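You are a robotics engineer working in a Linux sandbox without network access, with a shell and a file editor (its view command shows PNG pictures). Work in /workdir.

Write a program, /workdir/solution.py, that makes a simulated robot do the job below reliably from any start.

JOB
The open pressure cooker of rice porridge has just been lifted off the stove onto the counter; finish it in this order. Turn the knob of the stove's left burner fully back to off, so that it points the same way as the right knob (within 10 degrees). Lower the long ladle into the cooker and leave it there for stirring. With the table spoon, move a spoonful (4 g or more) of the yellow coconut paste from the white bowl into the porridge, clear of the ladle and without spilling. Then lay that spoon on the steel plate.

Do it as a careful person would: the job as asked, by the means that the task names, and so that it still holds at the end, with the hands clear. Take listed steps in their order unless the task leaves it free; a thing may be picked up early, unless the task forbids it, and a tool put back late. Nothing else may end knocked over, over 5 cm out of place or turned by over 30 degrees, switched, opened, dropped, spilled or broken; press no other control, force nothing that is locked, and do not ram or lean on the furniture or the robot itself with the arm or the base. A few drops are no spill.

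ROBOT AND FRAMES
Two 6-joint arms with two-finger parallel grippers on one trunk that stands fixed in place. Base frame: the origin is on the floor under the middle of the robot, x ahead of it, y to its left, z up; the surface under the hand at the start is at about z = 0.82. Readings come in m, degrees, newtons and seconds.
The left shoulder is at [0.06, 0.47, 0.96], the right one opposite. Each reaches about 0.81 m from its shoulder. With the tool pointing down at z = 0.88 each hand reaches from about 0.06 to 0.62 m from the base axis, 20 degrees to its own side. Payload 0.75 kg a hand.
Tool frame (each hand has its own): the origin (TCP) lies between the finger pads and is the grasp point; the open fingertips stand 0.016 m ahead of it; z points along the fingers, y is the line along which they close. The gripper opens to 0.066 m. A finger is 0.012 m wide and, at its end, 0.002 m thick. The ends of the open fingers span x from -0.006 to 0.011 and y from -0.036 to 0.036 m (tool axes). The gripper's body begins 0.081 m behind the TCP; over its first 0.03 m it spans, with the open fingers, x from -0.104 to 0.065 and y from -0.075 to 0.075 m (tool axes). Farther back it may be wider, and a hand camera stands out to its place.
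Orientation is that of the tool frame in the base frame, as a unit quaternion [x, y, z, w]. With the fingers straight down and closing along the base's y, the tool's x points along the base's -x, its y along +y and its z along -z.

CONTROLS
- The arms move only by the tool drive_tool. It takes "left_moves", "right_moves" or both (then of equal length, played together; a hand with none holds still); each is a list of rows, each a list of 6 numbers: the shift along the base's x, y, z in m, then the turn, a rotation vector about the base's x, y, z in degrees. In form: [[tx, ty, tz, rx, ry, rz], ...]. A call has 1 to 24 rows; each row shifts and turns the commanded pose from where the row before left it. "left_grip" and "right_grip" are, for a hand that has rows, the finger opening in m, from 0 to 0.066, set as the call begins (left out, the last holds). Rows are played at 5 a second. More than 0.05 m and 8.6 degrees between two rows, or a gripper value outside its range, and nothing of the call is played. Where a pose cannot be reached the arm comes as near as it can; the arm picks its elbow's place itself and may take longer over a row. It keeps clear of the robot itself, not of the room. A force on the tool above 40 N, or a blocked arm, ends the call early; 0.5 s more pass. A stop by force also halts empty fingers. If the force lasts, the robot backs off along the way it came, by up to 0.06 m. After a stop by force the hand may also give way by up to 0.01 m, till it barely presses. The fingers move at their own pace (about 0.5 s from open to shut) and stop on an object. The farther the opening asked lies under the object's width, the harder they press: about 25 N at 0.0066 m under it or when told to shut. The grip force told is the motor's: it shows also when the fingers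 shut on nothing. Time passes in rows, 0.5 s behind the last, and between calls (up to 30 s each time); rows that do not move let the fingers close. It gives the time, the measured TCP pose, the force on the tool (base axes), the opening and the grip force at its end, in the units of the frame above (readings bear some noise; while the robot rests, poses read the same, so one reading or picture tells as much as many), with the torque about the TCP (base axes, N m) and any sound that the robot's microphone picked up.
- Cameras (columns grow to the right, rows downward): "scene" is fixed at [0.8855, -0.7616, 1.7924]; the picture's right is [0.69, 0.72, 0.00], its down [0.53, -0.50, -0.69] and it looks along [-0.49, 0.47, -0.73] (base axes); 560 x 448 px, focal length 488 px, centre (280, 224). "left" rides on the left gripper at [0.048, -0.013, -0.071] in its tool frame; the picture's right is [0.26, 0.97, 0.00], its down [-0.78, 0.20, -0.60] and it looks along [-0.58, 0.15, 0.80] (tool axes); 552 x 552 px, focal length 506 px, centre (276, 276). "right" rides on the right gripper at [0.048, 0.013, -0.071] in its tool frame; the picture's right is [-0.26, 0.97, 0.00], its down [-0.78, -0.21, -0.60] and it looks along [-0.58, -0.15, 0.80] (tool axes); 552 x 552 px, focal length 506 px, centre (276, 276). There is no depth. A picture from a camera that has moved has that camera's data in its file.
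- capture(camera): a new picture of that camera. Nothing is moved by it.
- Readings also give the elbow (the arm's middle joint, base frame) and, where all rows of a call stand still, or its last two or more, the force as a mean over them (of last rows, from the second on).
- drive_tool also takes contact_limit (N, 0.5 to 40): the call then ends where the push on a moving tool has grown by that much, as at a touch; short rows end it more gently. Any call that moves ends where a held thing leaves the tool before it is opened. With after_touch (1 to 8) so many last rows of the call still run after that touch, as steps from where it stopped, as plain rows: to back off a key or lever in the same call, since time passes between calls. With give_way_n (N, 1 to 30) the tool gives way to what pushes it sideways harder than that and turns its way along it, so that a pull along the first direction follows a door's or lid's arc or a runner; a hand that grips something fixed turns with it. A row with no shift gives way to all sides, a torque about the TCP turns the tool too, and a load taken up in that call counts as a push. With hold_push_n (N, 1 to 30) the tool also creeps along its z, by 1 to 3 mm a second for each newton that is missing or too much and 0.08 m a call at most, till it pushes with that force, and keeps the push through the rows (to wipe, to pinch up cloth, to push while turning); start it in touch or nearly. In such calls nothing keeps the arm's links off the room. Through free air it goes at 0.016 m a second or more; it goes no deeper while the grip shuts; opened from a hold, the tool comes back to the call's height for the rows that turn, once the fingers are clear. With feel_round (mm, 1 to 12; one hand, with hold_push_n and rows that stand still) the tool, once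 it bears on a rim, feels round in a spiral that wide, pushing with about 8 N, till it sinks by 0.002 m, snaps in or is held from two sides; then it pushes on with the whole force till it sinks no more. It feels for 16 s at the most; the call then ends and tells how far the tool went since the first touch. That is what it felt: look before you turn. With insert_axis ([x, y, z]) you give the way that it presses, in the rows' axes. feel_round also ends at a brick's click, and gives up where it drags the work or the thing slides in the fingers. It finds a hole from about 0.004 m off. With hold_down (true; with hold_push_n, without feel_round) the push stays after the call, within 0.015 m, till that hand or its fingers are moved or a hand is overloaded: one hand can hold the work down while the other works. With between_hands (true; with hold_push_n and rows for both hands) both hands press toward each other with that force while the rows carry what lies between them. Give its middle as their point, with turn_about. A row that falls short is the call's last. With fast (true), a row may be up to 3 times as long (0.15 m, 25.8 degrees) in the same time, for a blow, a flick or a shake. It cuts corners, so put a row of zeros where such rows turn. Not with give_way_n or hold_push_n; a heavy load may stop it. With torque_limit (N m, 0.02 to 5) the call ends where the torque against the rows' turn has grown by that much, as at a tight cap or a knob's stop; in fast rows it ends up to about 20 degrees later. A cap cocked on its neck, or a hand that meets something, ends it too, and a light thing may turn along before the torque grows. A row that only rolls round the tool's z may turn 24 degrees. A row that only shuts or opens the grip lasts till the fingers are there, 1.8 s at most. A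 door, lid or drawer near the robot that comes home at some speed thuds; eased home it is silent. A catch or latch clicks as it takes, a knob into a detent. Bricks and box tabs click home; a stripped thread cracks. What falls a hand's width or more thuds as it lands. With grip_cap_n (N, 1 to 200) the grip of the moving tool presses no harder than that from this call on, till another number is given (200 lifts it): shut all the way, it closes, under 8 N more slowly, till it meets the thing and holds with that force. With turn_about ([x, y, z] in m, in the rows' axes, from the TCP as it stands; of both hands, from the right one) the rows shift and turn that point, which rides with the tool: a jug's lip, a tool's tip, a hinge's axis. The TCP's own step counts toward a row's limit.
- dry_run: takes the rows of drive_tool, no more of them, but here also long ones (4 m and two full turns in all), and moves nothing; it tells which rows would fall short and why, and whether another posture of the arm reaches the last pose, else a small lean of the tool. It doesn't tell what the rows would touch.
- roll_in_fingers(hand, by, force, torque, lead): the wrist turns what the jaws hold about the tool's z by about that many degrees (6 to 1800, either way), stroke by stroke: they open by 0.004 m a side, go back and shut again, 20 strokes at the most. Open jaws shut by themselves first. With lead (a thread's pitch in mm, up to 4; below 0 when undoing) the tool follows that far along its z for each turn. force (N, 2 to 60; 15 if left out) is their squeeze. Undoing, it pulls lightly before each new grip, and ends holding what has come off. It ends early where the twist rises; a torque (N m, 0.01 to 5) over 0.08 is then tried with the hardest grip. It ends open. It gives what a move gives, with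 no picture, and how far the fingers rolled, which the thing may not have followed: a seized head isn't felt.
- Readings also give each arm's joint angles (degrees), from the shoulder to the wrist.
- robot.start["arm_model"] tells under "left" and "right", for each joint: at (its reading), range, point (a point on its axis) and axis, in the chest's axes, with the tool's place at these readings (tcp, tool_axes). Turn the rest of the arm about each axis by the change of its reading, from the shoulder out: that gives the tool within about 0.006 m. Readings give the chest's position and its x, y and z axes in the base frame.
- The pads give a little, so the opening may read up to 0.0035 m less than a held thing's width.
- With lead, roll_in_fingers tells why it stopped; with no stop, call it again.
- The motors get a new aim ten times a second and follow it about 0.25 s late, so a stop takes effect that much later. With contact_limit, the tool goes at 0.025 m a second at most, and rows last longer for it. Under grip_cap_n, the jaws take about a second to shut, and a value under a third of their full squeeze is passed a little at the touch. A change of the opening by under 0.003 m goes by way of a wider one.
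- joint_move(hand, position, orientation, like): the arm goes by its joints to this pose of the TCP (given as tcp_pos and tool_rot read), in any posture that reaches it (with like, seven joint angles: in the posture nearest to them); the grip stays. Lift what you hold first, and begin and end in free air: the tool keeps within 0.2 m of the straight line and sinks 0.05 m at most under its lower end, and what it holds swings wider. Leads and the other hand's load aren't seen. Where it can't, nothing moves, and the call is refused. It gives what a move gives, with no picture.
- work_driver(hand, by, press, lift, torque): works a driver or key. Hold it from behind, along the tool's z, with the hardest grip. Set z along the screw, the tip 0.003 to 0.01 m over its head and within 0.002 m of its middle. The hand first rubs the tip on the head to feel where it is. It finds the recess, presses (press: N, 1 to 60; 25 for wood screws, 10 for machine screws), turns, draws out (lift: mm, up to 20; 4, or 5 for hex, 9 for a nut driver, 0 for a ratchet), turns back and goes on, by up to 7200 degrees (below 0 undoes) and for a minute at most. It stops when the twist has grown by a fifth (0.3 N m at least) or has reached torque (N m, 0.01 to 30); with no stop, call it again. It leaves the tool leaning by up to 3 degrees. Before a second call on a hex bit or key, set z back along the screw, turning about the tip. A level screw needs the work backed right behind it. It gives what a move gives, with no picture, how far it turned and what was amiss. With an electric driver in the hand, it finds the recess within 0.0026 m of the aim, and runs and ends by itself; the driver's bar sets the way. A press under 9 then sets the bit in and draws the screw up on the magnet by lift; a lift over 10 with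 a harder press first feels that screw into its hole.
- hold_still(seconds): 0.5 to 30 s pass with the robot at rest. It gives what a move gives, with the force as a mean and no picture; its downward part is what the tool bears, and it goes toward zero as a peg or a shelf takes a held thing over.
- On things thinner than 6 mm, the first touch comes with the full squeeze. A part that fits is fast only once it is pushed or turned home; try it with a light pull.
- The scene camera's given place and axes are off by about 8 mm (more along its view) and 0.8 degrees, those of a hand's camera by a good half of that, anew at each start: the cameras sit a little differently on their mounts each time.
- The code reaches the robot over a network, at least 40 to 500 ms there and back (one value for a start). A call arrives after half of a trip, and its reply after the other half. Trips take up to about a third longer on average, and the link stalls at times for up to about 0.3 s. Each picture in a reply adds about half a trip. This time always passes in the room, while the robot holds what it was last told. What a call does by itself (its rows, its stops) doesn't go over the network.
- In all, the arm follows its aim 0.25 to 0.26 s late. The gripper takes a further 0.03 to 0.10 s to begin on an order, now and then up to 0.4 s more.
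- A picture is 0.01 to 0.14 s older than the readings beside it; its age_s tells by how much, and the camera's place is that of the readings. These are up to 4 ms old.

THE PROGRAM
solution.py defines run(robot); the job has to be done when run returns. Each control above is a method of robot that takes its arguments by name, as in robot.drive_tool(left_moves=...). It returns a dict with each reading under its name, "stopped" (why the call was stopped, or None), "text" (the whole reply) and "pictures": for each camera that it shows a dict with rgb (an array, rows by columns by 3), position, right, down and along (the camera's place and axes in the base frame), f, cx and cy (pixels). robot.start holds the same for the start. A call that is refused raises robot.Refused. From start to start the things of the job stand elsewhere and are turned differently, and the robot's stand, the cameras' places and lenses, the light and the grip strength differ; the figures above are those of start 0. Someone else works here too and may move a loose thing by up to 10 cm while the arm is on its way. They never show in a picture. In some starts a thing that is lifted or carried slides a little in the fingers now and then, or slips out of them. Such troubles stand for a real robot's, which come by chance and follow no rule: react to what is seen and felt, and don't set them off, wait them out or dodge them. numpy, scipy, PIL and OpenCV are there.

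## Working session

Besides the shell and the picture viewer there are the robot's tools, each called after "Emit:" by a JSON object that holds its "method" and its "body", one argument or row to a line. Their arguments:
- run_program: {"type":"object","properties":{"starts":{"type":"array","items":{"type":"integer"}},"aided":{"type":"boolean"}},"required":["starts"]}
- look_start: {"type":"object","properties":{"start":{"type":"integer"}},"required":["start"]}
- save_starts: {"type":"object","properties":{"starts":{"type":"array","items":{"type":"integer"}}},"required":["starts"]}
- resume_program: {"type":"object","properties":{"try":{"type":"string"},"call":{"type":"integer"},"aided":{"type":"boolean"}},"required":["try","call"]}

Start 0 reads:
t: 0.0
left_tcp_pos: [0.3004, 0.4697, 1.1583]
left_tool_rot: [-0.001, 1.0, 0.001, -0.003]
left_force: [-0.1, -0.3, -0.4]
left_wrist_torque: [0.01, 0.02, -0.01]
left_finger_gap: 0.0659
left_gripper_force: 0.0
left_joint angles: [0.1, -19.3, 0.0, 90.7, -0.1, 108.9, 0.1]
left_elbow: [0.017, 0.4699, 1.2631]
right_tcp_pos: [0.3045, -0.1805, 1.147]
right_tool_rot: [-0.001, 1.0, -0.003, -0.003]
right_force: [-0.2, 0.4, 0.8]
right_wrist_torque: [-0.02, -0.02, -0.04]
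right_finger_gap: 0.0659
right_gripper_force: 0.1
right_joint angles: [49.7, 7.2, 0.0, 64.0, 0.2, 109.3, 49.7]
right_elbow: [0.123, -0.3959, 1.25]
chest position: [-0.0001, -0.0, 0.9601]
chest axes: [[1.0, 0.0, 0.0], [0.0, 1.0, 0.0], [0.0, 0.0, 1.0]]
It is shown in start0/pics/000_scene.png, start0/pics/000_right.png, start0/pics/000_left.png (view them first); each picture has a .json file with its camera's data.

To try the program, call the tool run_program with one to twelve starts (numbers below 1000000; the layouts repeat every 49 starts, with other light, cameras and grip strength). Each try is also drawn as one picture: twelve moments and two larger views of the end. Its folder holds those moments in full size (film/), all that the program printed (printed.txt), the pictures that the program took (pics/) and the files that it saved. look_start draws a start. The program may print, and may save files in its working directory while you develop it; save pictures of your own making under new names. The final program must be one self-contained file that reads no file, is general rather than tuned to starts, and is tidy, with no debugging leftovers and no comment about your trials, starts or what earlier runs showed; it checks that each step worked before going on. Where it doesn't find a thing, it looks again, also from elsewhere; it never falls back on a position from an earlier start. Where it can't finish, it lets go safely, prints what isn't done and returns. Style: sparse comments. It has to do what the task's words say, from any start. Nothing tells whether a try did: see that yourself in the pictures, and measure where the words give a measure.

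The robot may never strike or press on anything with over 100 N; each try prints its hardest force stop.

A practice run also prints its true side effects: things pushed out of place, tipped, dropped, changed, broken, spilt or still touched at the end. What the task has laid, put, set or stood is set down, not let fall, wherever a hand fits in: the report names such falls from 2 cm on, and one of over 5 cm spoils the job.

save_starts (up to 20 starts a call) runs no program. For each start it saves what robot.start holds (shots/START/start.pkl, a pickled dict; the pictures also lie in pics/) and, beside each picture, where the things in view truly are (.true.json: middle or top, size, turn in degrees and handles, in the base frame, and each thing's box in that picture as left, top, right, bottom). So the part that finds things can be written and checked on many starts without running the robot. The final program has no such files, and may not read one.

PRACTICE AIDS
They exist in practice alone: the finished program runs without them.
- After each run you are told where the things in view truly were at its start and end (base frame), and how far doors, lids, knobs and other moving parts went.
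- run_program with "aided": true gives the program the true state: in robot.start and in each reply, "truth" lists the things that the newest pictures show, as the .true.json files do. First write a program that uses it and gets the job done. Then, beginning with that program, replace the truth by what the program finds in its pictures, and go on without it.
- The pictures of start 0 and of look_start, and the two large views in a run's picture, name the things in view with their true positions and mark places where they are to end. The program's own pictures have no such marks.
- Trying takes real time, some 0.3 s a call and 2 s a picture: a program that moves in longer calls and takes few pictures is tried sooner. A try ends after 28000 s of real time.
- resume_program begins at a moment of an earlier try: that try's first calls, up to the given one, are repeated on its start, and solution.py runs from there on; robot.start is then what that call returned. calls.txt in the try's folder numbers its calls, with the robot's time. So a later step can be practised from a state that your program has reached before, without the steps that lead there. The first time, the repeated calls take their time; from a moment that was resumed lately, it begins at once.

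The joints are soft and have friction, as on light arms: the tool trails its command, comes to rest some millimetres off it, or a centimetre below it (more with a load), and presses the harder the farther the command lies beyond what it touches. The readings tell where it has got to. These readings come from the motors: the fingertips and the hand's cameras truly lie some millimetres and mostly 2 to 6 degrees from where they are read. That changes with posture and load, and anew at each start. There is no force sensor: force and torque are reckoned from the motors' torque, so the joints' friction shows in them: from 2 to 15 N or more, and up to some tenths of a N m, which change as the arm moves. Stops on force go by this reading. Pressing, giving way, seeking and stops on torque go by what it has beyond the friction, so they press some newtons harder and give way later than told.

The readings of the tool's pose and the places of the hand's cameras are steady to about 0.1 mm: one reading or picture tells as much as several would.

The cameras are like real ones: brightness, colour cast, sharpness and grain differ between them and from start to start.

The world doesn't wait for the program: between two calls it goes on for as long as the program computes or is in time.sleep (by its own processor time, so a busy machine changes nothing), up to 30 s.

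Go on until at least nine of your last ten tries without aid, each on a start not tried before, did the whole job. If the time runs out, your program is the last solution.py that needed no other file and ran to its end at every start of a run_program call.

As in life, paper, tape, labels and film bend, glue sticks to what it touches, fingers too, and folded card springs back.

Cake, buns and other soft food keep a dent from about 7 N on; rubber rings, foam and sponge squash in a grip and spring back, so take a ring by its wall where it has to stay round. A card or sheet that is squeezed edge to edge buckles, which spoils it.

```bash
cd /workdir; ls -laR . | head -50; for f in start0/pics/*.json; do echo $f; cat $f; echo; done; nproc; free -g; python3 -V; python3 -c "import cv2, scipy, numpy; print(cv2.__version__, scipy.__version__, numpy.__version__)"; pip list 2>/dev/null
```

```text
.:
total 16
drwxr-xr-x  4 agent agent 4096 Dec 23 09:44 .
drwxr-xr-x 22 root  root  4096 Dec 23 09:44 ..
drwxr-xr-x  2 agent agent 4096 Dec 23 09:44 pics
drwxr-xr-x  3 agent agent 4096 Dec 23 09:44 start0

./pics:
total 8
drwxr-xr-x 2 agent agent 4096 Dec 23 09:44 .
drwxr-xr-x 4 agent agent 4096 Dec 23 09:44 ..

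./start0:
total 12
drwxr-xr-x 3 agent agent 4096 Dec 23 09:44 .
drwxr-xr-x 4 agent agent 4096 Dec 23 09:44 ..
drwxr-xr-x 2 agent agent 4096 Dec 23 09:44 pics

./start0/pics:
total 1260
drwxr-xr-x 2 agent agent   4096 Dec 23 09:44 .
drwxr-xr-x 3 agent agent   4096 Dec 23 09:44 ..
-rw-r--r-- 1 agent agent    197 Jan  1  1970 000_left.json
-rw-r--r-- 1 agent agent 451697 Jan  1  1970 000_left.png
-rw-r--r-- 1 agent agent    198 Jan  1  1970 000_right.json
-rw-r--r-- 1 agent agent 410281 Jan  1  1970 000_right.png
-rw-r--r-- 1 agent agent    196 Jan  1  1970 000_scene.json
-rw-r--r-- 1 agent agent 398044 Jan  1  1970 000_scene.png
start0/pics/000_left.json
{"position": [0.2538, 0.4573, 1.2297], "right": [-0.2564, 0.9666, 0.0022], "down": [0.7795, 0.2054, 0.5919], "along": [0.5717, 0.1534, -0.806], "f": 505.6, "cx": 276.0, "cy": 276.0, "age_s": 0.039}
start0/pics/000_right.json
{"position": [0.257, -0.1673, 1.2182], "right": [0.2553, 0.9668, -0.0085], "down": [0.7806, -0.2009, 0.5919], "along": [0.5705, -0.1577, -0.806], "f": 505.6, "cx": 276.0, "cy": 276.0, "age_s": 0.03}
start0/pics/000_scene.json
{"position": [0.8855, -0.7616, 1.7924], "right": [0.692, 0.7219, 0.0], "down": [0.5255, -0.5037, -0.6856], "along": [-0.495, 0.4745, -0.7279], "f": 488.0, "cx": 280.0, "cy": 224.0, "age_s": 0.106}
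2
               total        used        free      shared  buff/cache   available
Mem:               3           0           3           0           0           3
Swap:              0           0           0
Python 3.13.15
4.12.0 1.16.1 2.3.5
```

View /workdir/start0/pics/000_scene.png

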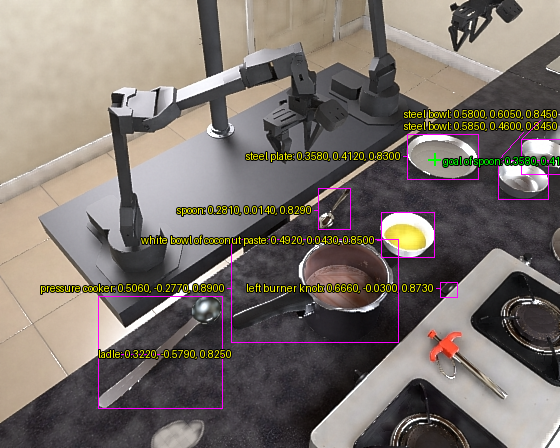

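View /workdir/start0/pics/000_right.png

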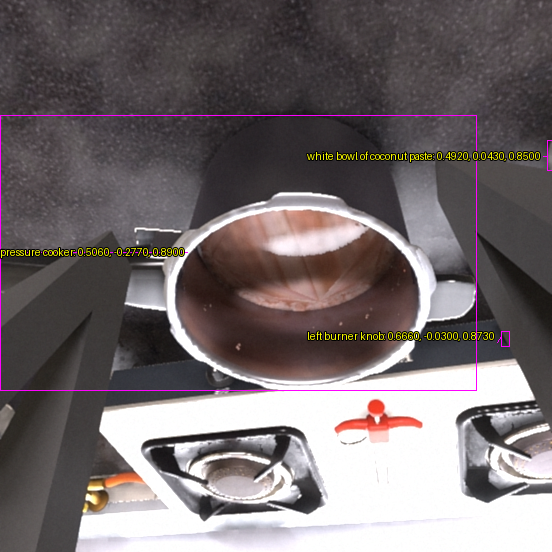

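View /workdir/start0/pics/000_left.png

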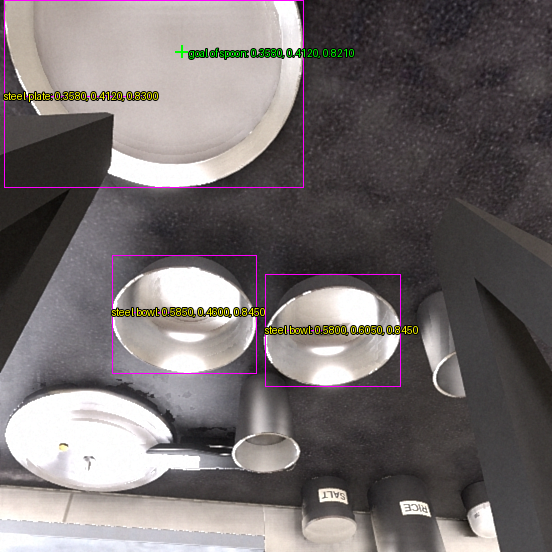

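Emit:
{"method": "save_starts", "body": {
  "starts": [0,1,2,3,4,5,6,7,8,9,10,11,12,13,14,15,16,17,18,19]
}}

```text
shots/0: start.pkl, pics/000_scene.true.json, pics/000_right.true.json, pics/000_left.true.json
shots/1: start.pkl, pics/000_scene.true.json, pics/000_right.true.json, pics/000_left.true.json
shots/2: start.pkl, pics/000_scene.true.json, pics/000_right.true.json, pics/000_left.true.json
shots/3: start.pkl, pics/000_scene.true.json, pics/000_right.true.json, pics/000_left.true.json
shots/4: start.pkl, pics/000_scene.true.json, pics/000_right.true.json, pics/000_left.true.json
shots/5: start.pkl, pics/000_scene.true.json, pics/000_right.true.json, pics/000_left.true.json
shots/6: start.pkl, pics/000_scene.true.json, pics/000_right.true.json, pics/000_left.true.json
shots/7: start.pkl, pics/000_scene.true.json, pics/000_right.true.json, pics/000_left.true.json
shots/8: start.pkl, pics/000_scene.true.json, pics/000_right.true.json, pics/000_left.true.json
shots/9: start.pkl, pics/000_scene.true.json, pics/000_right.true.json, pics/000_left.true.json
shots/10: start.pkl, pics/000_scene.true.json, pics/000_right.true.json, pics/000_left.true.json
shots/11: start.pkl, pics/000_scene.true.json, pics/000_right.true.json, pics/000_left.true.json
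shots/12: start.pkl, pics/000_scene.true.json, pics/000_right.true.json, pics/000_left.true.json
shots/13: start.pkl, pics/000_scene.true.json, pics/000_right.true.json, pics/000_left.true.json
shots/14: start.pkl, pics/000_scene.true.json, pics/000_right.true.json, pics/000_left.true.json
shots/15: start.pkl, pics/000_scene.true.json, pics/000_right.true.json, pics/000_left.true.json
shots/16: start.pkl, pics/000_scene.true.json, pics/000_right.true.json, pics/000_left.true.json
shots/17: start.pkl, pics/000_scene.true.json, pics/000_right.true.json, pics/000_left.true.json
shots/18: start.pkl, pics/000_scene.true.json, pics/000_right.true.json, pics/000_left.true.json
shots/19: start.pkl, pics/000_scene.true.json, pics/000_right.true.json, pics/000_left.true.json
```

```bash
cd /workdir; ls -R shots/0; for f in shots/0/pics/*.true.json; do echo $f; cat $f; echo; done; python3 -c "
import pickle, pprint
d=pickle.load(open('shots/0/start.pkl','rb'))
for k,v in d.items():
    if k=='pictures':
        for c,p in v.items(): print(c,{a:(b if a!='rgb' else b.shape) for a,b in p.items()})
    else: print(k, v)
"
```

```text
shots/0:
pics
start.pkl

shots/0/pics:
000_left.json
000_left.png
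000_left.true.json
000_right.json
000_right.png
000_right.true.json
000_scene.json
000_scene.png
000_scene.true.json
shots/0/pics/000_left.true.json
{"time_s": 0.0, "things": [{"name": "left burner knob", "centre": [0.666, -0.03, 0.873], "handles": [[0.656, -0.03, 0.873]], "moves": "turns", "axis": [-1.0, 0.0, 0.0], "pivot": [0.674, -0.03, 0.873], "now": 90.0, "shut_open": [0.0, 180.0]}, {"name": "ladle", "centre": [0.322, -0.579, 0.825], "size": [0.318, 0.068, 0.05], "yaw": -87.0, "tilt": 10, "foot_top_z": [0.774, 0.876]}, {"name": "pressure cooker", "centre": [0.506, -0.277, 0.89], "size": [0.215, 0.367, 0.14], "yaw": 6.0, "tilt": 0, "foot_top_z": [0.82, 0.96]}, {"name": "spoon", "centre": [0.281, 0.014, 0.829], "size": [0.189, 0.039, 0.018], "yaw": -72.0, "tilt": 0, "foot_top_z": [0.82, 0.838], "handles": [[0.273, 0.039, 0.828]]}, {"name": "white bowl of coconut paste", "centre": [0.492, 0.043, 0.85], "size": [0.132, 0.132, 0.059], "yaw": 138.0, "tilt": 0, "foot_top_z": [0.82, 0.879]}, {"name": "steel plate", "top": [0.358, 0.412, 0.821], "size": [0.116, 0.116], "yaw": 6.0}, {"name": "steel plate", "centre": [0.358, 0.412, 0.83], "size": [0.208, 0.208, 0.02], "yaw": 6.0, "tilt": 0, "foot_top_z": [0.82, 0.84], "box": [4, 0, 303, 187]}, {"name": "steel bowl", "centre": [0.585, 0.46, 0.845], "size": [0.132, 0.132, 0.051], "yaw": -90.0, "tilt": 0, "foot_top_z": [0.82, 0.871], "box": [112, 255, 256, 373]}, {"name": "steel bowl", "centre": [0.58, 0.605, 0.845], "size": [0.132, 0.132, 0.051], "yaw": -90.0, "tilt": 0, "foot_top_z": [0.82, 0.871], "box": [265, 274, 400, 386]}]}
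shots/0/pics/000_right.true.json
{"time_s": 0.0, "things": [{"name": "left burner knob", "centre": [0.666, -0.03, 0.873], "handles": [[0.656, -0.03, 0.873]], "moves": "turns", "axis": [-1.0, 0.0, 0.0], "pivot": [0.674, -0.03, 0.873], "now": 90.0, "shut_open": [0.0, 180.0], "box": [501, 331, 509, 346]}, {"name": "ladle", "centre": [0.322, -0.579, 0.825], "size": [0.318, 0.068, 0.05], "yaw": -87.0, "tilt": 10, "foot_top_z": [0.774, 0.876]}, {"name": "pressure cooker", "centre": [0.506, -0.277, 0.89], "size": [0.215, 0.367, 0.14], "yaw": 6.0, "tilt": 0, "foot_top_z": [0.82, 0.96], "box": [0, 115, 476, 390]}, {"name": "spoon", "centre": [0.281, 0.014, 0.829], "size": [0.189, 0.039, 0.018], "yaw": -72.0, "tilt": 0, "foot_top_z": [0.82, 0.838], "handles": [[0.273, 0.039, 0.828]]}, {"name": "white bowl of coconut paste", "centre": [0.492, 0.043, 0.85], "size": [0.132, 0.132, 0.059], "yaw": 138.0, "tilt": 0, "foot_top_z": [0.82, 0.879], "box": [547, 140, 552, 170]}, {"name": "steel plate", "top": [0.358, 0.412, 0.821], "size": [0.116, 0.116], "yaw": 6.0}, {"name": "steel plate", "centre": [0.358, 0.412, 0.83], "size": [0.208, 0.208, 0.02], "yaw": 6.0, "tilt": 0, "foot_top_z": [0.82, 0.84]}, {"name": "steel bowl", "centre": [0.585, 0.46, 0.845], "size": [0.132, 0.132, 0.051], "yaw": -90.0, "tilt": 0, "foot_top_z": [0.82, 0.871]}, {"name": "steel bowl", "centre": [0.58, 0.605, 0.845], "size": [0.132, 0.132, 0.051], "yaw": -90.0, "tilt": 0, "foot_top_z": [0.82, 0.871]}]}
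shots/0/pics/000_scene.true.json
{"time_s": 0.0, "things": [{"name": "left burner knob", "centre": [0.666, -0.03, 0.873], "handles": [[0.656, -0.03, 0.873]], "moves": "turns", "axis": [-1.0, 0.0, 0.0], "pivot": [0.674, -0.03, 0.873], "now": 90.0, "shut_open": [0.0, 180.0], "box": [440, 282, 457, 297]}, {"name": "ladle", "centre": [0.322, -0.579, 0.825], "size": [0.318, 0.068, 0.05], "yaw": -87.0, "tilt": 10, "foot_top_z": [0.774, 0.876], "box": [98, 296, 222, 408]}, {"name": "pressure cooker", "centre": [0.506, -0.277, 0.89], "size": [0.215, 0.367, 0.14], "yaw": 6.0, "tilt": 0, "foot_top_z": [0.82, 0.96], "box": [231, 239, 398, 342]}, {"name": "spoon", "centre": [0.281, 0.014, 0.829], "size": [0.189, 0.039, 0.018], "yaw": -72.0, "tilt": 0, "foot_top_z": [0.82, 0.838], "handles": [[0.273, 0.039, 0.828]], "box": [318, 188, 350, 229]}, {"name": "white bowl of coconut paste", "centre": [0.492, 0.043, 0.85], "size": [0.132, 0.132, 0.059], "yaw": 138.0, "tilt": 0, "foot_top_z": [0.82, 0.879], "box": [381, 212, 434, 257]}, {"name": "steel plate", "top": [0.358, 0.412, 0.821], "size": [0.116, 0.116], "yaw": 6.0}, {"name": "steel plate", "centre": [0.358, 0.412, 0.83], "size": [0.208, 0.208, 0.02], "yaw": 6.0, "tilt": 0, "foot_top_z": [0.82, 0.84], "box": [407, 134, 478, 179]}, {"name": "steel bowl", "centre": [0.585, 0.46, 0.845], "size": [0.132, 0.132, 0.051], "yaw": -90.0, "tilt": 0, "foot_top_z": [0.82, 0.871], "box": [498, 160, 548, 199]}, {"name": "steel bowl", "centre": [0.58, 0.605, 0.845], "size": [0.132, 0.132, 0.051], "yaw": -90.0, "tilt": 0, "foot_top_z": [0.82, 0.871], "box": [521, 139, 560, 174]}]}
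stopped None
text t: 0.0
left_tcp_pos: [0.3004, 0.4697, 1.1583]
left_tool_rot: [-0.001, 1.0, 0.001, -0.003]
left_force: [-0.1, -0.3, -0.4]
left_wrist_torque: [0.01, 0.02, -0.01]
left_finger_gap: 0.0659
left_gripper_force: 0.0
left_joint angles: [0.1, -19.3, 0.0, 90.7, -0.1, 108.9, 0.1]
left_elbow: [0.017, 0.4699, 1.2631]
right_tcp_pos: [0.3045, -0.1805, 1.147]
right_tool_rot: [-0.001, 1.0, -0.003, -0.003]
right_force: [-0.2, 0.4, 0.8]
right_wrist_torque: [-0.02, -0.02, -0.04]
right_finger_gap: 0.0659
right_gripper_force: 0.1
right_joint angles: [49.7, 7.2, 0.0, 64.0, 0.2, 109.3, 49.7]
right_elbow: [0.123, -0.3959, 1.25]
chest position: [-0.0001, -0.0, 0.9601]
chest axes: [[1.0, 0.0, 0.0], [0.0, 1.0, 0.0], [0.0, 0.0, 1.0]]
t 0.0
left_tcp_pos [0.3004, 0.4697, 1.1583]
left_tool_rot [-0.001, 1.0, 0.001, -0.003]
left_force [-0.1, -0.3, -0.4]
left_wrist_torque [0.01, 0.02, -0.01]
left_finger_gap 0.0659
left_gripper_force 0.0
left_joint angles [0.1, -19.3, 0.0, 90.7, -0.1, 108.9, 0.1]
left_elbow [0.017, 0.4699, 1.2631]
right_tcp_pos [0.3045, -0.1805, 1.147]
right_tool_rot [-0.001, 1.0, -0.003, -0.003]
right_force [-0.2, 0.4, 0.8]
right_wrist_torque [-0.02, -0.02, -0.04]
right_finger_gap 0.0659
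right_gripper_force 0.1
right_joint angles [49.7, 7.2, 0.0, 64.0, 0.2, 109.3, 49.7]
right_elbow [0.123, -0.3959, 1.25]
chest position [-0.0001, -0.0, 0.9601]
chest axes [[1.0, 0.0, 0.0], [0.0, 1.0, 0.0], [0.0, 0.0, 1.0]]
scene {'position': array([ 0.8855, -0.7616,  1.7924]), 'right': array([0.692 , 0.7219, 0.    ]), 'down': array([ 0.5255, -0.5037, -0.6856]), 'along': array([-0.495 ,  0.4745, -0.7279]), 'f': 488.0, 'cx': 280.0, 'cy': 224.0, 'age_s': 0.106, 'rgb': (448, 560, 3)}
right {'position': array([ 0.257 , -0.1673,  1.2182]), 'right': array([ 0.2553,  0.9668, -0.0085]), 'down': array([ 0.7806, -0.2009,  0.5919]), 'along': array([ 0.5705, -0.1577, -0.806 ]), 'f': 505.6, 'cx': 276.0, 'cy': 276.0, 'age_s': 0.03, 'rgb': (552, 552, 3)}
left {'position': array([0.2538, 0.4573, 1.2297]), 'right': array([-0.2564,  0.9666,  0.0022]), 'down': array([0.7795, 0.2054, 0.5919]), 'along': array([ 0.5717,  0.1534, -0.806 ]), 'f': 505.6, 'cx': 276.0, 'cy': 276.0, 'age_s': 0.039, 'rgb': (552, 552, 3)}
arm_model {'left': {'at': [0.12, -19.28, 0.0, 90.75, -0.1, 108.9, 0.1], 'range': [[-175.0, 175.0], [-104.0, 70.0], [0.0, 0.0], [2.0, 178.0], [-175.0, 175.0], [-105.0, 126.0], [-175.0, 175.0]], 'point': [[0.06, 0.47, -0.0481], [0.06, 0.47, 0.0], [0.06, 0.47, 0.0], [0.0172, 0.4701, 0.3028], [0.2068, 0.4697, 0.3664], [0.3016, 0.4695, 0.3982], [0.3009, 0.4697, 0.2934]], 'axis': [[0.0, 0.0, -1.0], [0.0021, 1.0, 0.0], [0.0, 0.0, 0.0], [0.0021, 1.0, 0.0], [-0.9482, 0.002, -0.3178], [0.0016, 1.0, 0.0017], [0.0064, -0.0017, 1.0]], 'slides': [False, False, False, False, False, False, False], 'tcp': [0.3004, 0.4698, 0.1984], 'tool_axes': [[-1.0, -0.001, 0.0056], [-0.001, 1.0, 0.0017], [-0.0056, 0.0017, -1.0]]}, 'right': {'at': [49.74, 7.24, 0.0, 63.96, 0.16, 109.34, 49.67], 'range': [[-175.0, 175.0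], [-104.0, 70.0], [0.0, 0.0], [2.0, 178.0], [-175.0, 175.0], [-105.0, 126.0], [-175.0, 175.0]], 'point': [[0.06, -0.47, -0.048], [0.06, -0.47, 0.0], [0.06, -0.47, 0.0], [0.1226, -0.3961, 0.2901], [0.245, -0.2516, 0.3545], [0.3062, -0.1794, 0.3868], [0.3053, -0.1799, 0.282]], 'axis': [[0.0, 0.0, 1.0], [-0.7631, 0.6463, 0.0], [0.0, 0.0, 0.0], [-0.7631, 0.6463, 0.0], [0.6118, 0.7224, 0.3222], [-0.7637, 0.6456, 0.0027], [-0.0082, -0.0055, -1.0]], 'slides': [False, False, False, False, False, False, False], 'tcp': [0.3046, -0.1805, 0.187], 'tool_axes': [[-1.0, -0.0013, 0.0074], [-0.0014, 1.0, -0.0055], [-0.0074, -0.0055, -1.0]]}}
```

Emit:
{"method": "save_starts", "body": {
  "starts": [20,21,22,23,24,25,26,27,28,29,30,31,32,33,34,35,36,37,38,39]
}}

```text
shots/20: start.pkl, pics/000_scene.true.json, pics/000_right.true.json, pics/000_left.true.json
shots/21: start.pkl, pics/000_scene.true.json, pics/000_right.true.json, pics/000_left.true.json
shots/22: start.pkl, pics/000_scene.true.json, pics/000_right.true.json, pics/000_left.true.json
shots/23: start.pkl, pics/000_scene.true.json, pics/000_right.true.json, pics/000_left.true.json
shots/24: start.pkl, pics/000_scene.true.json, pics/000_right.true.json, pics/000_left.true.json
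shots/25: start.pkl, pics/000_scene.true.json, pics/000_right.true.json, pics/000_left.true.json
shots/26: start.pkl, pics/000_scene.true.json, pics/000_right.true.json, pics/000_left.true.json
shots/27: start.pkl, pics/000_scene.true.json, pics/000_right.true.json, pics/000_left.true.json
shots/28: start.pkl, pics/000_scene.true.json, pics/000_right.true.json, pics/000_left.true.json
shots/29: start.pkl, pics/000_scene.true.json, pics/000_right.true.json, pics/000_left.true.json
shots/30: start.pkl, pics/000_scene.true.json, pics/000_right.true.json, pics/000_left.true.json
shots/31: start.pkl, pics/000_scene.true.json, pics/000_right.true.json, pics/000_left.true.json
shots/32: start.pkl, pics/000_scene.true.json, pics/000_right.true.json, pics/000_left.true.json
shots/33: start.pkl, pics/000_scene.true.json, pics/000_right.true.json, pics/000_left.true.json
shots/34: start.pkl, pics/000_scene.true.json, pics/000_right.true.json, pics/000_left.true.json
shots/35: start.pkl, pics/000_scene.true.json, pics/000_right.true.json, pics/000_left.true.json
shots/36: start.pkl, pics/000_scene.true.json, pics/000_right.true.json, pics/000_left.true.json
shots/37: start.pkl, pics/000_scene.true.json, pics/000_right.true.json, pics/000_left.true.json
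shots/38: start.pkl, pics/000_scene.true.json, pics/000_right.true.json, pics/000_left.true.json
shots/39: start.pkl, pics/000_scene.true.json, pics/000_right.true.json, pics/000_left.true.json
```

```bash
cd /workdir; mkdir -p dev; cat > dev/tab.py <<'E'
import json,pickle
import numpy as np
for s in range(40):
    d=json.load(open(f'shots/{s}/pics/000_scene.true.json'))
    st=pickle.load(open(f'shots/{s}/start.pkl','rb'))
    o=f'{s:2d} '
    for t in d['things']:
        n=t['name']
        if 'top' in t: continue
        if n=='steel bowl': continue
        c=t['centre']
        o+=f"| {n[:5]} {c[0]:.3f} {c[1]:.3f} {c[2]:.3f} {t.get('yaw',t.get('now')):.0f}"
        if 'axis' in t: o+=f" {np.degrees(np.arctan2(-t['axis'][1],-t['axis'][0])):.1f}"
    print(o)
for s in range(40):
    st=pickle.load(open(f'shots/{s}/start.pkl','rb'))
    d=json.load(open(f'shots/{s}/pics/000_scene.true.json'))
    p=st['pictures']
    print(s,p['scene']['position'],p['scene']['along'],p['scene']['f'],p['right']['f'],p['left']['f'],st['right_tcp_pos'],st['left_tcp_pos'],[t['size'] for t in d['things'] if t['name'] in('ladle','spoon','pressure cooker','white bowl of coconut paste')] if s<8 else '')
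E
python3 dev/tab.py
python3 -c "
from PIL import Image
for k in range(2):
    im=Image.new('RGB',(560*3,448*3))
    for i in range(9):
        im.paste(Image.open(f'shots/{k*9+i}/pics/000_scene.png'),(i%3*560,i//3*448))
    im.save(f'dev/m{k}.png')
"
```

```text
 0 | left  0.666 -0.030 0.873 90 -0.0| ladle 0.322 -0.579 0.825 -87| press 0.506 -0.277 0.890 6| spoon 0.281 0.014 0.829 -72| white 0.492 0.043 0.850 138| steel 0.358 0.412 0.830 6
 1 | left  0.666 0.020 0.873 90 -0.0| ladle 0.301 -0.163 0.825 88| press 0.476 -0.243 0.890 5| spoon 0.292 0.101 0.829 155| white 0.488 0.166 0.850 96
 2 | left  0.666 0.020 0.873 90 -0.0| ladle 0.298 -0.397 0.825 -89| press 0.432 -0.177 0.890 0| spoon 0.305 0.096 0.829 -168| white 0.490 0.099 0.850 -85| steel 0.336 0.323 0.830 160
 3 | left  0.666 0.020 0.873 90 -0.0| ladle 0.298 -0.397 0.825 -89| press 0.432 -0.177 0.890 0| spoon 0.262 0.089 0.829 106| white 0.494 0.110 0.850 173| steel 0.358 0.332 0.830 94
 4 | left  0.666 0.020 0.873 90 -0.0| ladle 0.298 -0.397 0.825 -89| press 0.507 -0.201 0.890 7| spoon 0.310 0.113 0.829 -125| white 0.469 0.092 0.850 5| steel 0.352 0.372 0.830 156
 5 | left  0.666 0.020 0.873 90 -0.0| ladle 0.298 -0.397 0.825 -89| press 0.432 -0.177 0.890 0| spoon 0.269 0.115 0.829 -86| white 0.470 0.130 0.850 -90| steel 0.357 0.365 0.830 96
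 6 | left  0.666 0.020 0.873 90 -0.0| ladle 0.298 -0.397 0.825 -89| press 0.432 -0.177 0.890 0| spoon 0.253 0.091 0.829 -83| white 0.451 0.116 0.850 11| steel 0.329 0.343 0.830 6
 7 | left  0.666 0.070 0.873 90 -0.0| ladle 0.298 -0.347 0.825 -89| press 0.432 -0.127 0.890 0| spoon 0.294 0.171 0.829 -138| white 0.477 0.163 0.850 89| steel 0.339 0.447 0.830 145
 8 | left  0.666 0.020 0.873 90 -0.0| ladle 0.298 -0.397 0.825 -89| press 0.432 -0.177 0.890 0| spoon 0.254 0.007 0.829 87| white 0.491 0.121 0.850 32
 9 | left  0.666 0.070 0.873 90 -0.0| ladle 0.298 -0.347 0.825 -89| press 0.432 -0.127 0.890 0| spoon 0.320 0.160 0.829 -60| white 0.492 0.221 0.850 90| steel 0.318 0.469 0.830 -9
10 | left  0.666 0.020 0.873 90 -0.0| ladle 0.298 -0.397 0.825 -89| press 0.432 -0.177 0.890 0| spoon 0.289 0.009 0.829 -92| white 0.498 0.147 0.850 75| steel 0.327 0.392 0.830 31
11 | left  0.666 0.020 0.873 90 -0.0| ladle 0.298 -0.397 0.825 -89| press 0.432 -0.177 0.890 0| spoon 0.304 0.157 0.829 -79| white 0.470 0.130 0.850 -90
12 | left  0.666 0.020 0.873 90 -0.0| ladle 0.253 -0.446 0.825 -86| press 0.432 -0.177 0.890 0| spoon 0.262 0.055 0.829 -97| white 0.428 0.104 0.850 -78| steel 0.336 0.347 0.830 -128
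13 | left  0.666 0.070 0.873 90 -0.0| ladle 0.298 -0.347 0.825 -89| press 0.495 -0.164 0.890 5| spoon 0.276 0.023 0.829 92| white 0.409 0.119 0.850 -96| steel 0.366 0.467 0.830 157
14 | left  0.666 0.020 0.873 90 -0.0| ladle 0.298 -0.397 0.825 -89| press 0.432 -0.177 0.890 0| spoon 0.242 0.147 0.829 91| white 0.487 0.148 0.850 -60| steel 0.336 0.398 0.830 -118
15 | left  0.666 0.020 0.873 90 -0.0| ladle 0.298 -0.397 0.825 -89| press 0.432 -0.177 0.890 0| spoon 0.323 0.179 0.829 -112| white 0.470 0.130 0.850 -90| steel 0.323 0.416 0.830 -83
16 | left  0.666 0.070 0.873 90 -0.0| ladle 0.298 -0.347 0.825 -89| press 0.432 -0.127 0.890 0| spoon 0.289 0.187 0.829 33| white 0.470 0.180 0.850 -90
17 | left  0.666 -0.030 0.873 90 -0.0| ladle 0.298 -0.447 0.825 -89| press 0.432 -0.227 0.890 0| spoon 0.312 0.061 0.829 22| white 0.496 0.071 0.850 -10| steel 0.378 0.302 0.830 -11
18 | left  0.666 0.020 0.873 90 -0.0| ladle 0.298 -0.397 0.825 -89| press 0.432 -0.177 0.890 0| spoon 0.257 0.097 0.829 -89| white 0.470 0.130 0.850 -90| steel 0.364 0.369 0.830 27
19 | left  0.666 0.020 0.873 90 -0.0| ladle 0.298 -0.397 0.825 -89| press 0.432 -0.177 0.890 0| spoon 0.303 0.177 0.829 -67| white 0.480 0.109 0.850 -72
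20 | left  0.666 0.020 0.873 90 -0.0| ladle 0.298 -0.397 0.825 -89| press 0.493 -0.219 0.890 5| spoon 0.267 0.124 0.829 -101| white 0.488 0.129 0.850 -14| steel 0.376 0.380 0.830 165
21 | left  0.666 0.020 0.873 90 -0.0| ladle 0.298 -0.397 0.825 -89| press 0.432 -0.177 0.890 0| spoon 0.295 0.177 0.829 -180| white 0.495 0.125 0.850 83| steel 0.350 0.379 0.830 53
22 | left  0.666 0.070 0.873 90 -0.0| ladle 0.298 -0.347 0.825 -89| press 0.432 -0.127 0.890 0| spoon 0.315 0.212 0.829 -118| white 0.483 0.163 0.850 96
23 | left  0.666 0.070 0.873 90 -0.0| ladle 0.298 -0.347 0.825 -89| press 0.432 -0.127 0.890 0| spoon 0.294 0.123 0.829 179| white 0.470 0.180 0.850 -90| steel 0.337 0.452 0.830 151
24 | left  0.666 0.020 0.873 90 -0.0| ladle 0.252 -0.377 0.825 -90| press 0.460 -0.162 0.890 -7| spoon 0.241 0.127 0.829 -91| white 0.450 0.159 0.850 -98| steel 0.333 0.353 0.830 -88
25 | left  0.666 0.020 0.873 90 -0.0| ladle 0.298 -0.397 0.825 -89| press 0.432 -0.177 0.890 0| spoon 0.293 0.120 0.829 -89| white 0.474 0.098 0.850 98
26 | left  0.666 0.020 0.873 90 -0.0| ladle 0.298 -0.397 0.825 -89| press 0.432 -0.177 0.890 0| spoon 0.251 0.129 0.829 -94| white 0.500 0.132 0.850 -151
27 | left  0.666 0.020 0.873 90 -0.0| ladle 0.298 -0.397 0.825 -89| press 0.432 -0.177 0.890 0| spoon 0.294 0.147 0.829 -137| white 0.494 0.199 0.850 88
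28 | left  0.666 0.020 0.873 90 -0.0| ladle 0.298 -0.397 0.825 -89| press 0.432 -0.177 0.890 0| spoon 0.262 0.079 0.829 -74| white 0.498 0.178 0.850 -145| steel 0.355 0.452 0.830 -91| steel 0.560 0.780 0.866 -90
29 | left  0.666 0.020 0.873 90 -0.0| ladle 0.249 -0.388 0.825 -89| press 0.432 -0.177 0.890 0| spoon 0.320 0.110 0.829 -60| white 0.491 0.109 0.850 73| steel 0.560 0.780 0.866 -90
30 | left  0.666 0.020 0.873 90 -0.0| ladle 0.298 -0.397 0.825 -89| press 0.432 -0.177 0.890 0| spoon 0.320 0.110 0.829 -60| white 0.470 0.130 0.850 -90| steel 0.352 0.390 0.830 -137
31 | left  0.666 0.020 0.873 90 -0.0| ladle 0.290 -0.165 0.825 98| press 0.503 -0.300 0.890 12| spoon 0.320 0.110 0.829 -60| white 0.499 0.059 0.850 -134| steel 0.366 0.364 0.830 -63
32 | left  0.666 0.020 0.873 90 -0.0| ladle 0.298 -0.397 0.825 -89| press 0.432 -0.177 0.890 0| spoon 0.304 0.126 0.829 -141| white 0.500 0.149 0.850 -168| steel 0.346 0.393 0.830 108
33 | left  0.666 0.020 0.873 90 -0.0| ladle 0.298 -0.397 0.825 -89| press 0.432 -0.177 0.890 0| spoon 0.292 0.118 0.829 -43| white 0.470 0.130 0.850 -90| steel 0.365 0.350 0.830 23
34 | left  0.666 0.020 0.873 90 -0.0| ladle 0.267 -0.421 0.825 -91| press 0.432 -0.177 0.890 0| spoon 0.244 0.097 0.829 -91| white 0.488 0.105 0.850 173| steel 0.331 0.378 0.830 -116
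35 | left  0.666 0.020 0.873 90 -0.0| ladle 0.260 -0.168 0.825 87| press 0.432 -0.177 0.890 0| spoon 0.297 0.085 0.829 -20| white 0.487 0.112 0.850 90
36 | left  0.666 0.020 0.873 90 -0.0| ladle 0.256 -0.260 0.825 91| press 0.432 -0.177 0.890 0| spoon 0.297 0.161 0.829 -165| white 0.484 0.109 0.850 -169| steel 0.371 0.408 0.830 164
37 | left  0.666 0.020 0.873 90 -0.0| ladle 0.298 -0.397 0.825 -89| press 0.432 -0.177 0.890 0| spoon 0.320 0.110 0.829 -60| white 0.499 0.114 0.850 -66| steel 0.385 0.339 0.830 92
38 | left  0.666 0.020 0.873 90 -0.0| ladle 0.298 -0.397 0.825 -89| press 0.432 -0.177 0.890 0| spoon 0.264 0.076 0.829 83| white 0.475 0.119 0.850 100| steel 0.385 0.323 0.830 -179
39 | left  0.666 -0.030 0.873 90 -0.0| ladle 0.298 -0.447 0.825 -89| press 0.492 -0.289 0.890 -5| spoon 0.296 0.077 0.829 112| white 0.472 0.042 0.850 -56| steel 0.309 0.315 0.830 84
0 [ 0.8855 -0.7616  1.7924] [-0.495   0.4745 -0.7279] 488.0 505.6 505.6 [0.3045, -0.1805, 1.147] [0.3004, 0.4697, 1.1583] [[0.318, 0.068, 0.05], [0.215, 0.367, 0.14], [0.189, 0.039, 0.018], [0.132, 0.132, 0.059]]
1 [0.891  0.3246 1.8225] [-0.5293 -0.297  -0.7947] 463.7 505.6 505.6 [0.261, -0.127, 1.1464] [0.2712, 0.1038, 1.1457] [[0.318, 0.068, 0.05], [0.215, 0.367, 0.14], [0.189, 0.039, 0.018], [0.132, 0.132, 0.059]]
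2 [0.6498 0.575  1.7241] [-0.3778 -0.5444 -0.749 ] 509.9 505.6 505.6 [0.3084, -0.1742, 1.1466] [0.2622, 0.1252, 1.1461] [[0.318, 0.068, 0.05], [0.215, 0.367, 0.14], [0.189, 0.039, 0.018], [0.132, 0.132, 0.059]]
3 [0.6895 0.4534 1.7992] [-0.4073 -0.4403 -0.8002] 513.6 505.6 505.6 [0.2564, -0.135, 1.1471] [0.2722, 0.1026, 1.1462] [[0.318, 0.068, 0.05], [0.215, 0.367, 0.14], [0.189, 0.039, 0.018], [0.132, 0.132, 0.059]]
4 [ 0.8609 -0.4351  1.8339] [-0.478   0.3025 -0.8246] 476.7 505.6 505.6 [0.2583, -0.1315, 1.1462] [0.269, 0.1096, 1.1464] [[0.318, 0.068, 0.05], [0.215, 0.367, 0.14], [0.189, 0.039, 0.018], [0.132, 0.132, 0.059]]
5 [ 0.7321 -0.6535  1.7585] [-0.3575  0.5206 -0.7754] 491.1 505.6 505.6 [0.2659, -0.1153, 1.1467] [0.2694, 0.108, 1.1459] [[0.318, 0.068, 0.05], [0.215, 0.367, 0.14], [0.189, 0.039, 0.018], [0.132, 0.132, 0.059]]
6 [ 0.6662 -0.675   1.7736] [-0.2715  0.548  -0.7912] 446.5 505.6 505.6 [0.2664, -0.1149, 1.1466] [0.2753, 0.0924, 1.1462] [[0.318, 0.068, 0.05], [0.215, 0.367, 0.14], [0.189, 0.039, 0.018], [0.132, 0.132, 0.059]]
7 [0.6193 0.8037 1.6364] [-0.3274 -0.6583 -0.6779] 476.4 505.6 505.6 [0.2682, -0.1117, 1.1678] [0.3106, 0.1717, 1.1466] [[0.318, 0.068, 0.05], [0.215, 0.367, 0.14], [0.189, 0.039, 0.018], [0.132, 0.132, 0.059]]
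8 [ 0.7324 -0.5773  1.8358] [-0.3782  0.4587 -0.8041] 472.1 505.6 505.6 [0.2592, -0.1305, 1.1461] [0.2736, 0.0979, 1.1457] 
9 [ 0.9506 -0.2933  1.8305] [-0.5847  0.246  -0.7731] 541.1 505.6 505.6 [0.2871, -0.0583, 1.1459] [0.3019, 0.1864, 1.1467] 
10 [0.7293 0.5804 1.7675] [-0.3859 -0.5292 -0.7557] 509.1 505.6 505.6 [0.2555, -0.1383, 1.1684] [0.2774, 0.0876, 1.1462] 
11 [ 0.8681 -0.4179  1.8412] [-0.5118  0.3173 -0.7983] 564.2 505.6 505.6 [0.2566, -0.1355, 1.1469] [0.2756, 0.0918, 1.1459] 
12 [0.8043 0.6127 1.6168] [-0.523  -0.5677 -0.6358] 539.2 505.6 505.6 [0.2579, -0.1332, 1.1474] [0.2751, 0.0943, 1.146] 
13 [0.8796 0.3451 1.8684] [-0.4872 -0.2631 -0.8327] 489.0 505.6 505.6 [0.2664, -0.1153, 1.146] [0.3049, 0.1812, 1.1462] 
14 [0.6641 0.6656 1.7133] [-0.3804 -0.5701 -0.7282] 493.5 505.6 505.6 [0.2604, -0.1281, 1.1469] [0.3097, 0.1725, 1.1462] 
15 [ 0.7573 -0.7697  1.6423] [-0.4308  0.6052 -0.6694] 511.9 505.6 505.6 [0.2694, -0.1085, 1.1463] [0.2574, 0.1333, 1.1465] 
16 [0.9029 0.5629 1.6818] [-0.5666 -0.465  -0.6802] 542.4 505.6 505.6 [0.2735, -0.0969, 1.1454] [0.2588, 0.1315, 1.1467] 
17 [ 0.8717 -0.7248  1.6386] [-0.5274  0.5325 -0.6621] 575.3 505.6 505.6 [0.3113, -0.1681, 1.1466] [0.2726, 0.1002, 1.1459] 
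18 [ 0.9502 -0.4335  1.7664] [-0.5959  0.3167 -0.738 ] 557.6 505.6 505.6 [0.263, -0.1221, 1.146] [0.2728, 0.0988, 1.146] 
19 [ 0.7966 -0.767   1.6111] [-0.4674  0.6059 -0.6437] 536.3 505.6 505.6 [0.2717, -0.1032, 1.1462] [0.2742, 0.0954, 1.1456] 
20 [0.8485 0.6357 2.1065] [-0.3787 -0.4567 -0.805 ] 615.4 505.6 505.6 [0.3034, -0.1825, 1.1474] [0.2637, 0.1219, 1.1467] 
21 [ 0.8935 -0.6756  1.6353] [-0.5512  0.5209 -0.6518] 601.7 505.6 505.6 [0.2653, -0.1179, 1.146] [0.2572, 0.1353, 1.1464] 
22 [0.4586 0.6824 1.7876] [-0.1589 -0.5592 -0.8137] 429.9 505.6 505.6 [0.2723, -0.0994, 1.1463] [0.2612, 0.1261, 1.1466] 
23 [ 0.7793 -0.6621  1.6942] [-0.4104  0.5741 -0.7085] 502.4 505.6 505.6 [0.2791, -0.0815, 1.1464] [0.3056, 0.179, 1.1474] 
24 [0.8774 0.5402 1.5949] [-0.5776 -0.5284 -0.6222] 501.3 505.6 505.6 [0.3114, -0.1689, 1.1468] [0.272, 0.102, 1.1454] 
25 [0.9046 0.5284 1.73  ] [-0.5673 -0.4332 -0.7004] 527.2 505.6 505.6 [0.2596, -0.1287, 1.1465] [0.2748, 0.0946, 1.1457] 
26 [0.8528 0.6714 1.654 ] [-0.541  -0.5467 -0.6391] 528.5 505.6 505.6 [0.2735, -0.0968, 1.1459] [0.2713, 0.1042, 1.1462] 
27 [0.6895 0.6634 1.7377] [-0.3908 -0.5486 -0.7391] 485.2 505.6 505.6 [0.2677, -0.1115, 1.1459] [0.2714, 0.104, 1.1465] 
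28 [0.7938 0.7256 1.7727] [-0.4461 -0.5496 -0.7063] 544.8 505.6 505.6 [0.2554, -0.1369, 1.1472] [0.2569, 0.6536, 1.1393] 
29 [0.5663 0.7965 1.7848] [-0.2571 -0.6152 -0.7453] 486.3 505.6 505.6 [0.267, -0.1139, 1.1465] [0.264, 0.6452, 1.1389] 
30 [ 0.7418 -0.7141  1.7102] [-0.4098  0.5497 -0.728 ] 509.7 505.6 505.6 [0.3104, -0.1711, 1.1468] [0.2666, 0.1159, 1.146] 
31 [ 0.7702 -0.5525  1.8043] [-0.3261  0.4095 -0.8521] 410.0 505.6 505.6 [0.302, -0.1851, 1.1472] [0.2768, 0.0886, 1.1462] 
32 [0.6536 0.6248 1.7504] [-0.3676 -0.5382 -0.7584] 484.3 505.6 505.6 [0.2576, -0.1333, 1.1466] [0.2668, 0.1143, 1.1466] 
33 [0.5315 0.5611 1.8015] [-0.2406 -0.5144 -0.8231] 453.1 505.6 505.6 [0.2679, -0.111, 1.1463] [0.2588, 0.1319, 1.1711] 
34 [0.7147 0.6683 2.1488] [-0.2695 -0.4858 -0.8315] 605.3 505.6 505.6 [0.2724, -0.1004, 1.1461] [0.2758, 0.0899, 1.1462] 
35 [0.802  0.3898 1.8104] [-0.5002 -0.3348 -0.7986] 502.7 505.6 505.6 [0.2723, -0.1009, 1.1463] [0.272, 0.1022, 1.1465] 
36 [ 0.8492 -0.3517  1.7572] [-0.5059  0.3296 -0.7972] 511.9 505.6 505.6 [0.2677, -0.112, 1.1464] [0.2577, 0.134, 1.1468] 
37 [0.6175 0.5235 1.7748] [-0.3289 -0.496  -0.8037] 468.0 505.6 505.6 [0.2677, -0.1115, 1.1465] [0.2772, 0.0877, 1.1457] 
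38 [0.5368 0.578  1.7322] [-0.2406 -0.5626 -0.791 ] 455.2 505.6 505.6 [0.3113, -0.169, 1.1472] [0.2699, 0.1067, 1.1457] 
39 [ 0.8575 -0.5883  1.7632] [-0.486   0.4117 -0.771 ] 449.0 505.6 505.6 [0.2583, -0.1328, 1.1468] [0.3006, 0.4699, 1.158] 
```

View /workdir/dev/m0.png

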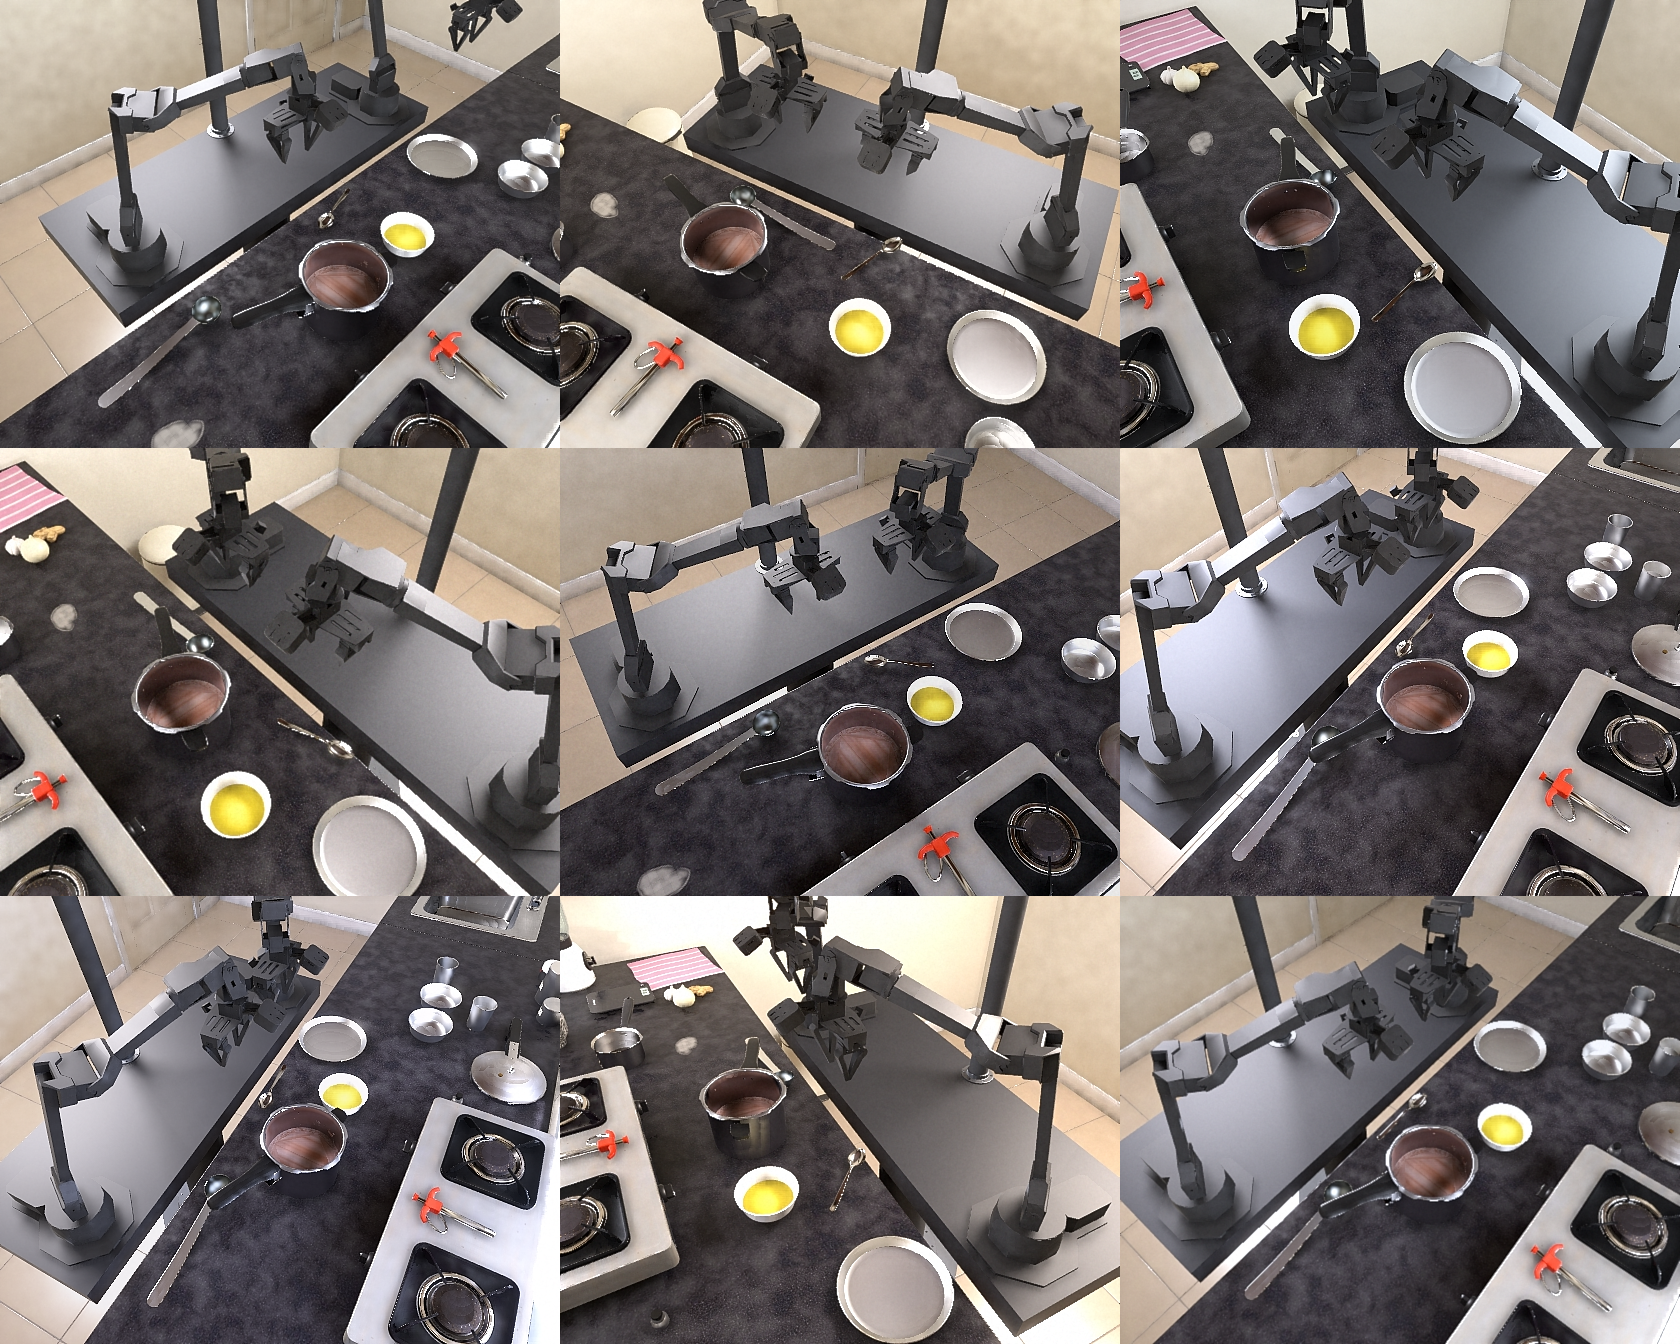

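```bash
cd /workdir; python3 -c "
from PIL import Image
im=Image.new('RGB',(552*3,552*2))
for i,s in enumerate([1,2,7]):
    im.paste(Image.open(f'shots/{s}/pics/000_left.png'),(i*552,0))
    im.paste(Image.open(f'shots/{s}/pics/000_right.png'),(i*552,552))
im.save('dev/m0.png')
im=Image.open('shots/7/pics/000_scene.png').resize((1680,1344),Image.LANCZOS); im.save('dev/m1.png')
"
```

```text
(no output)
```

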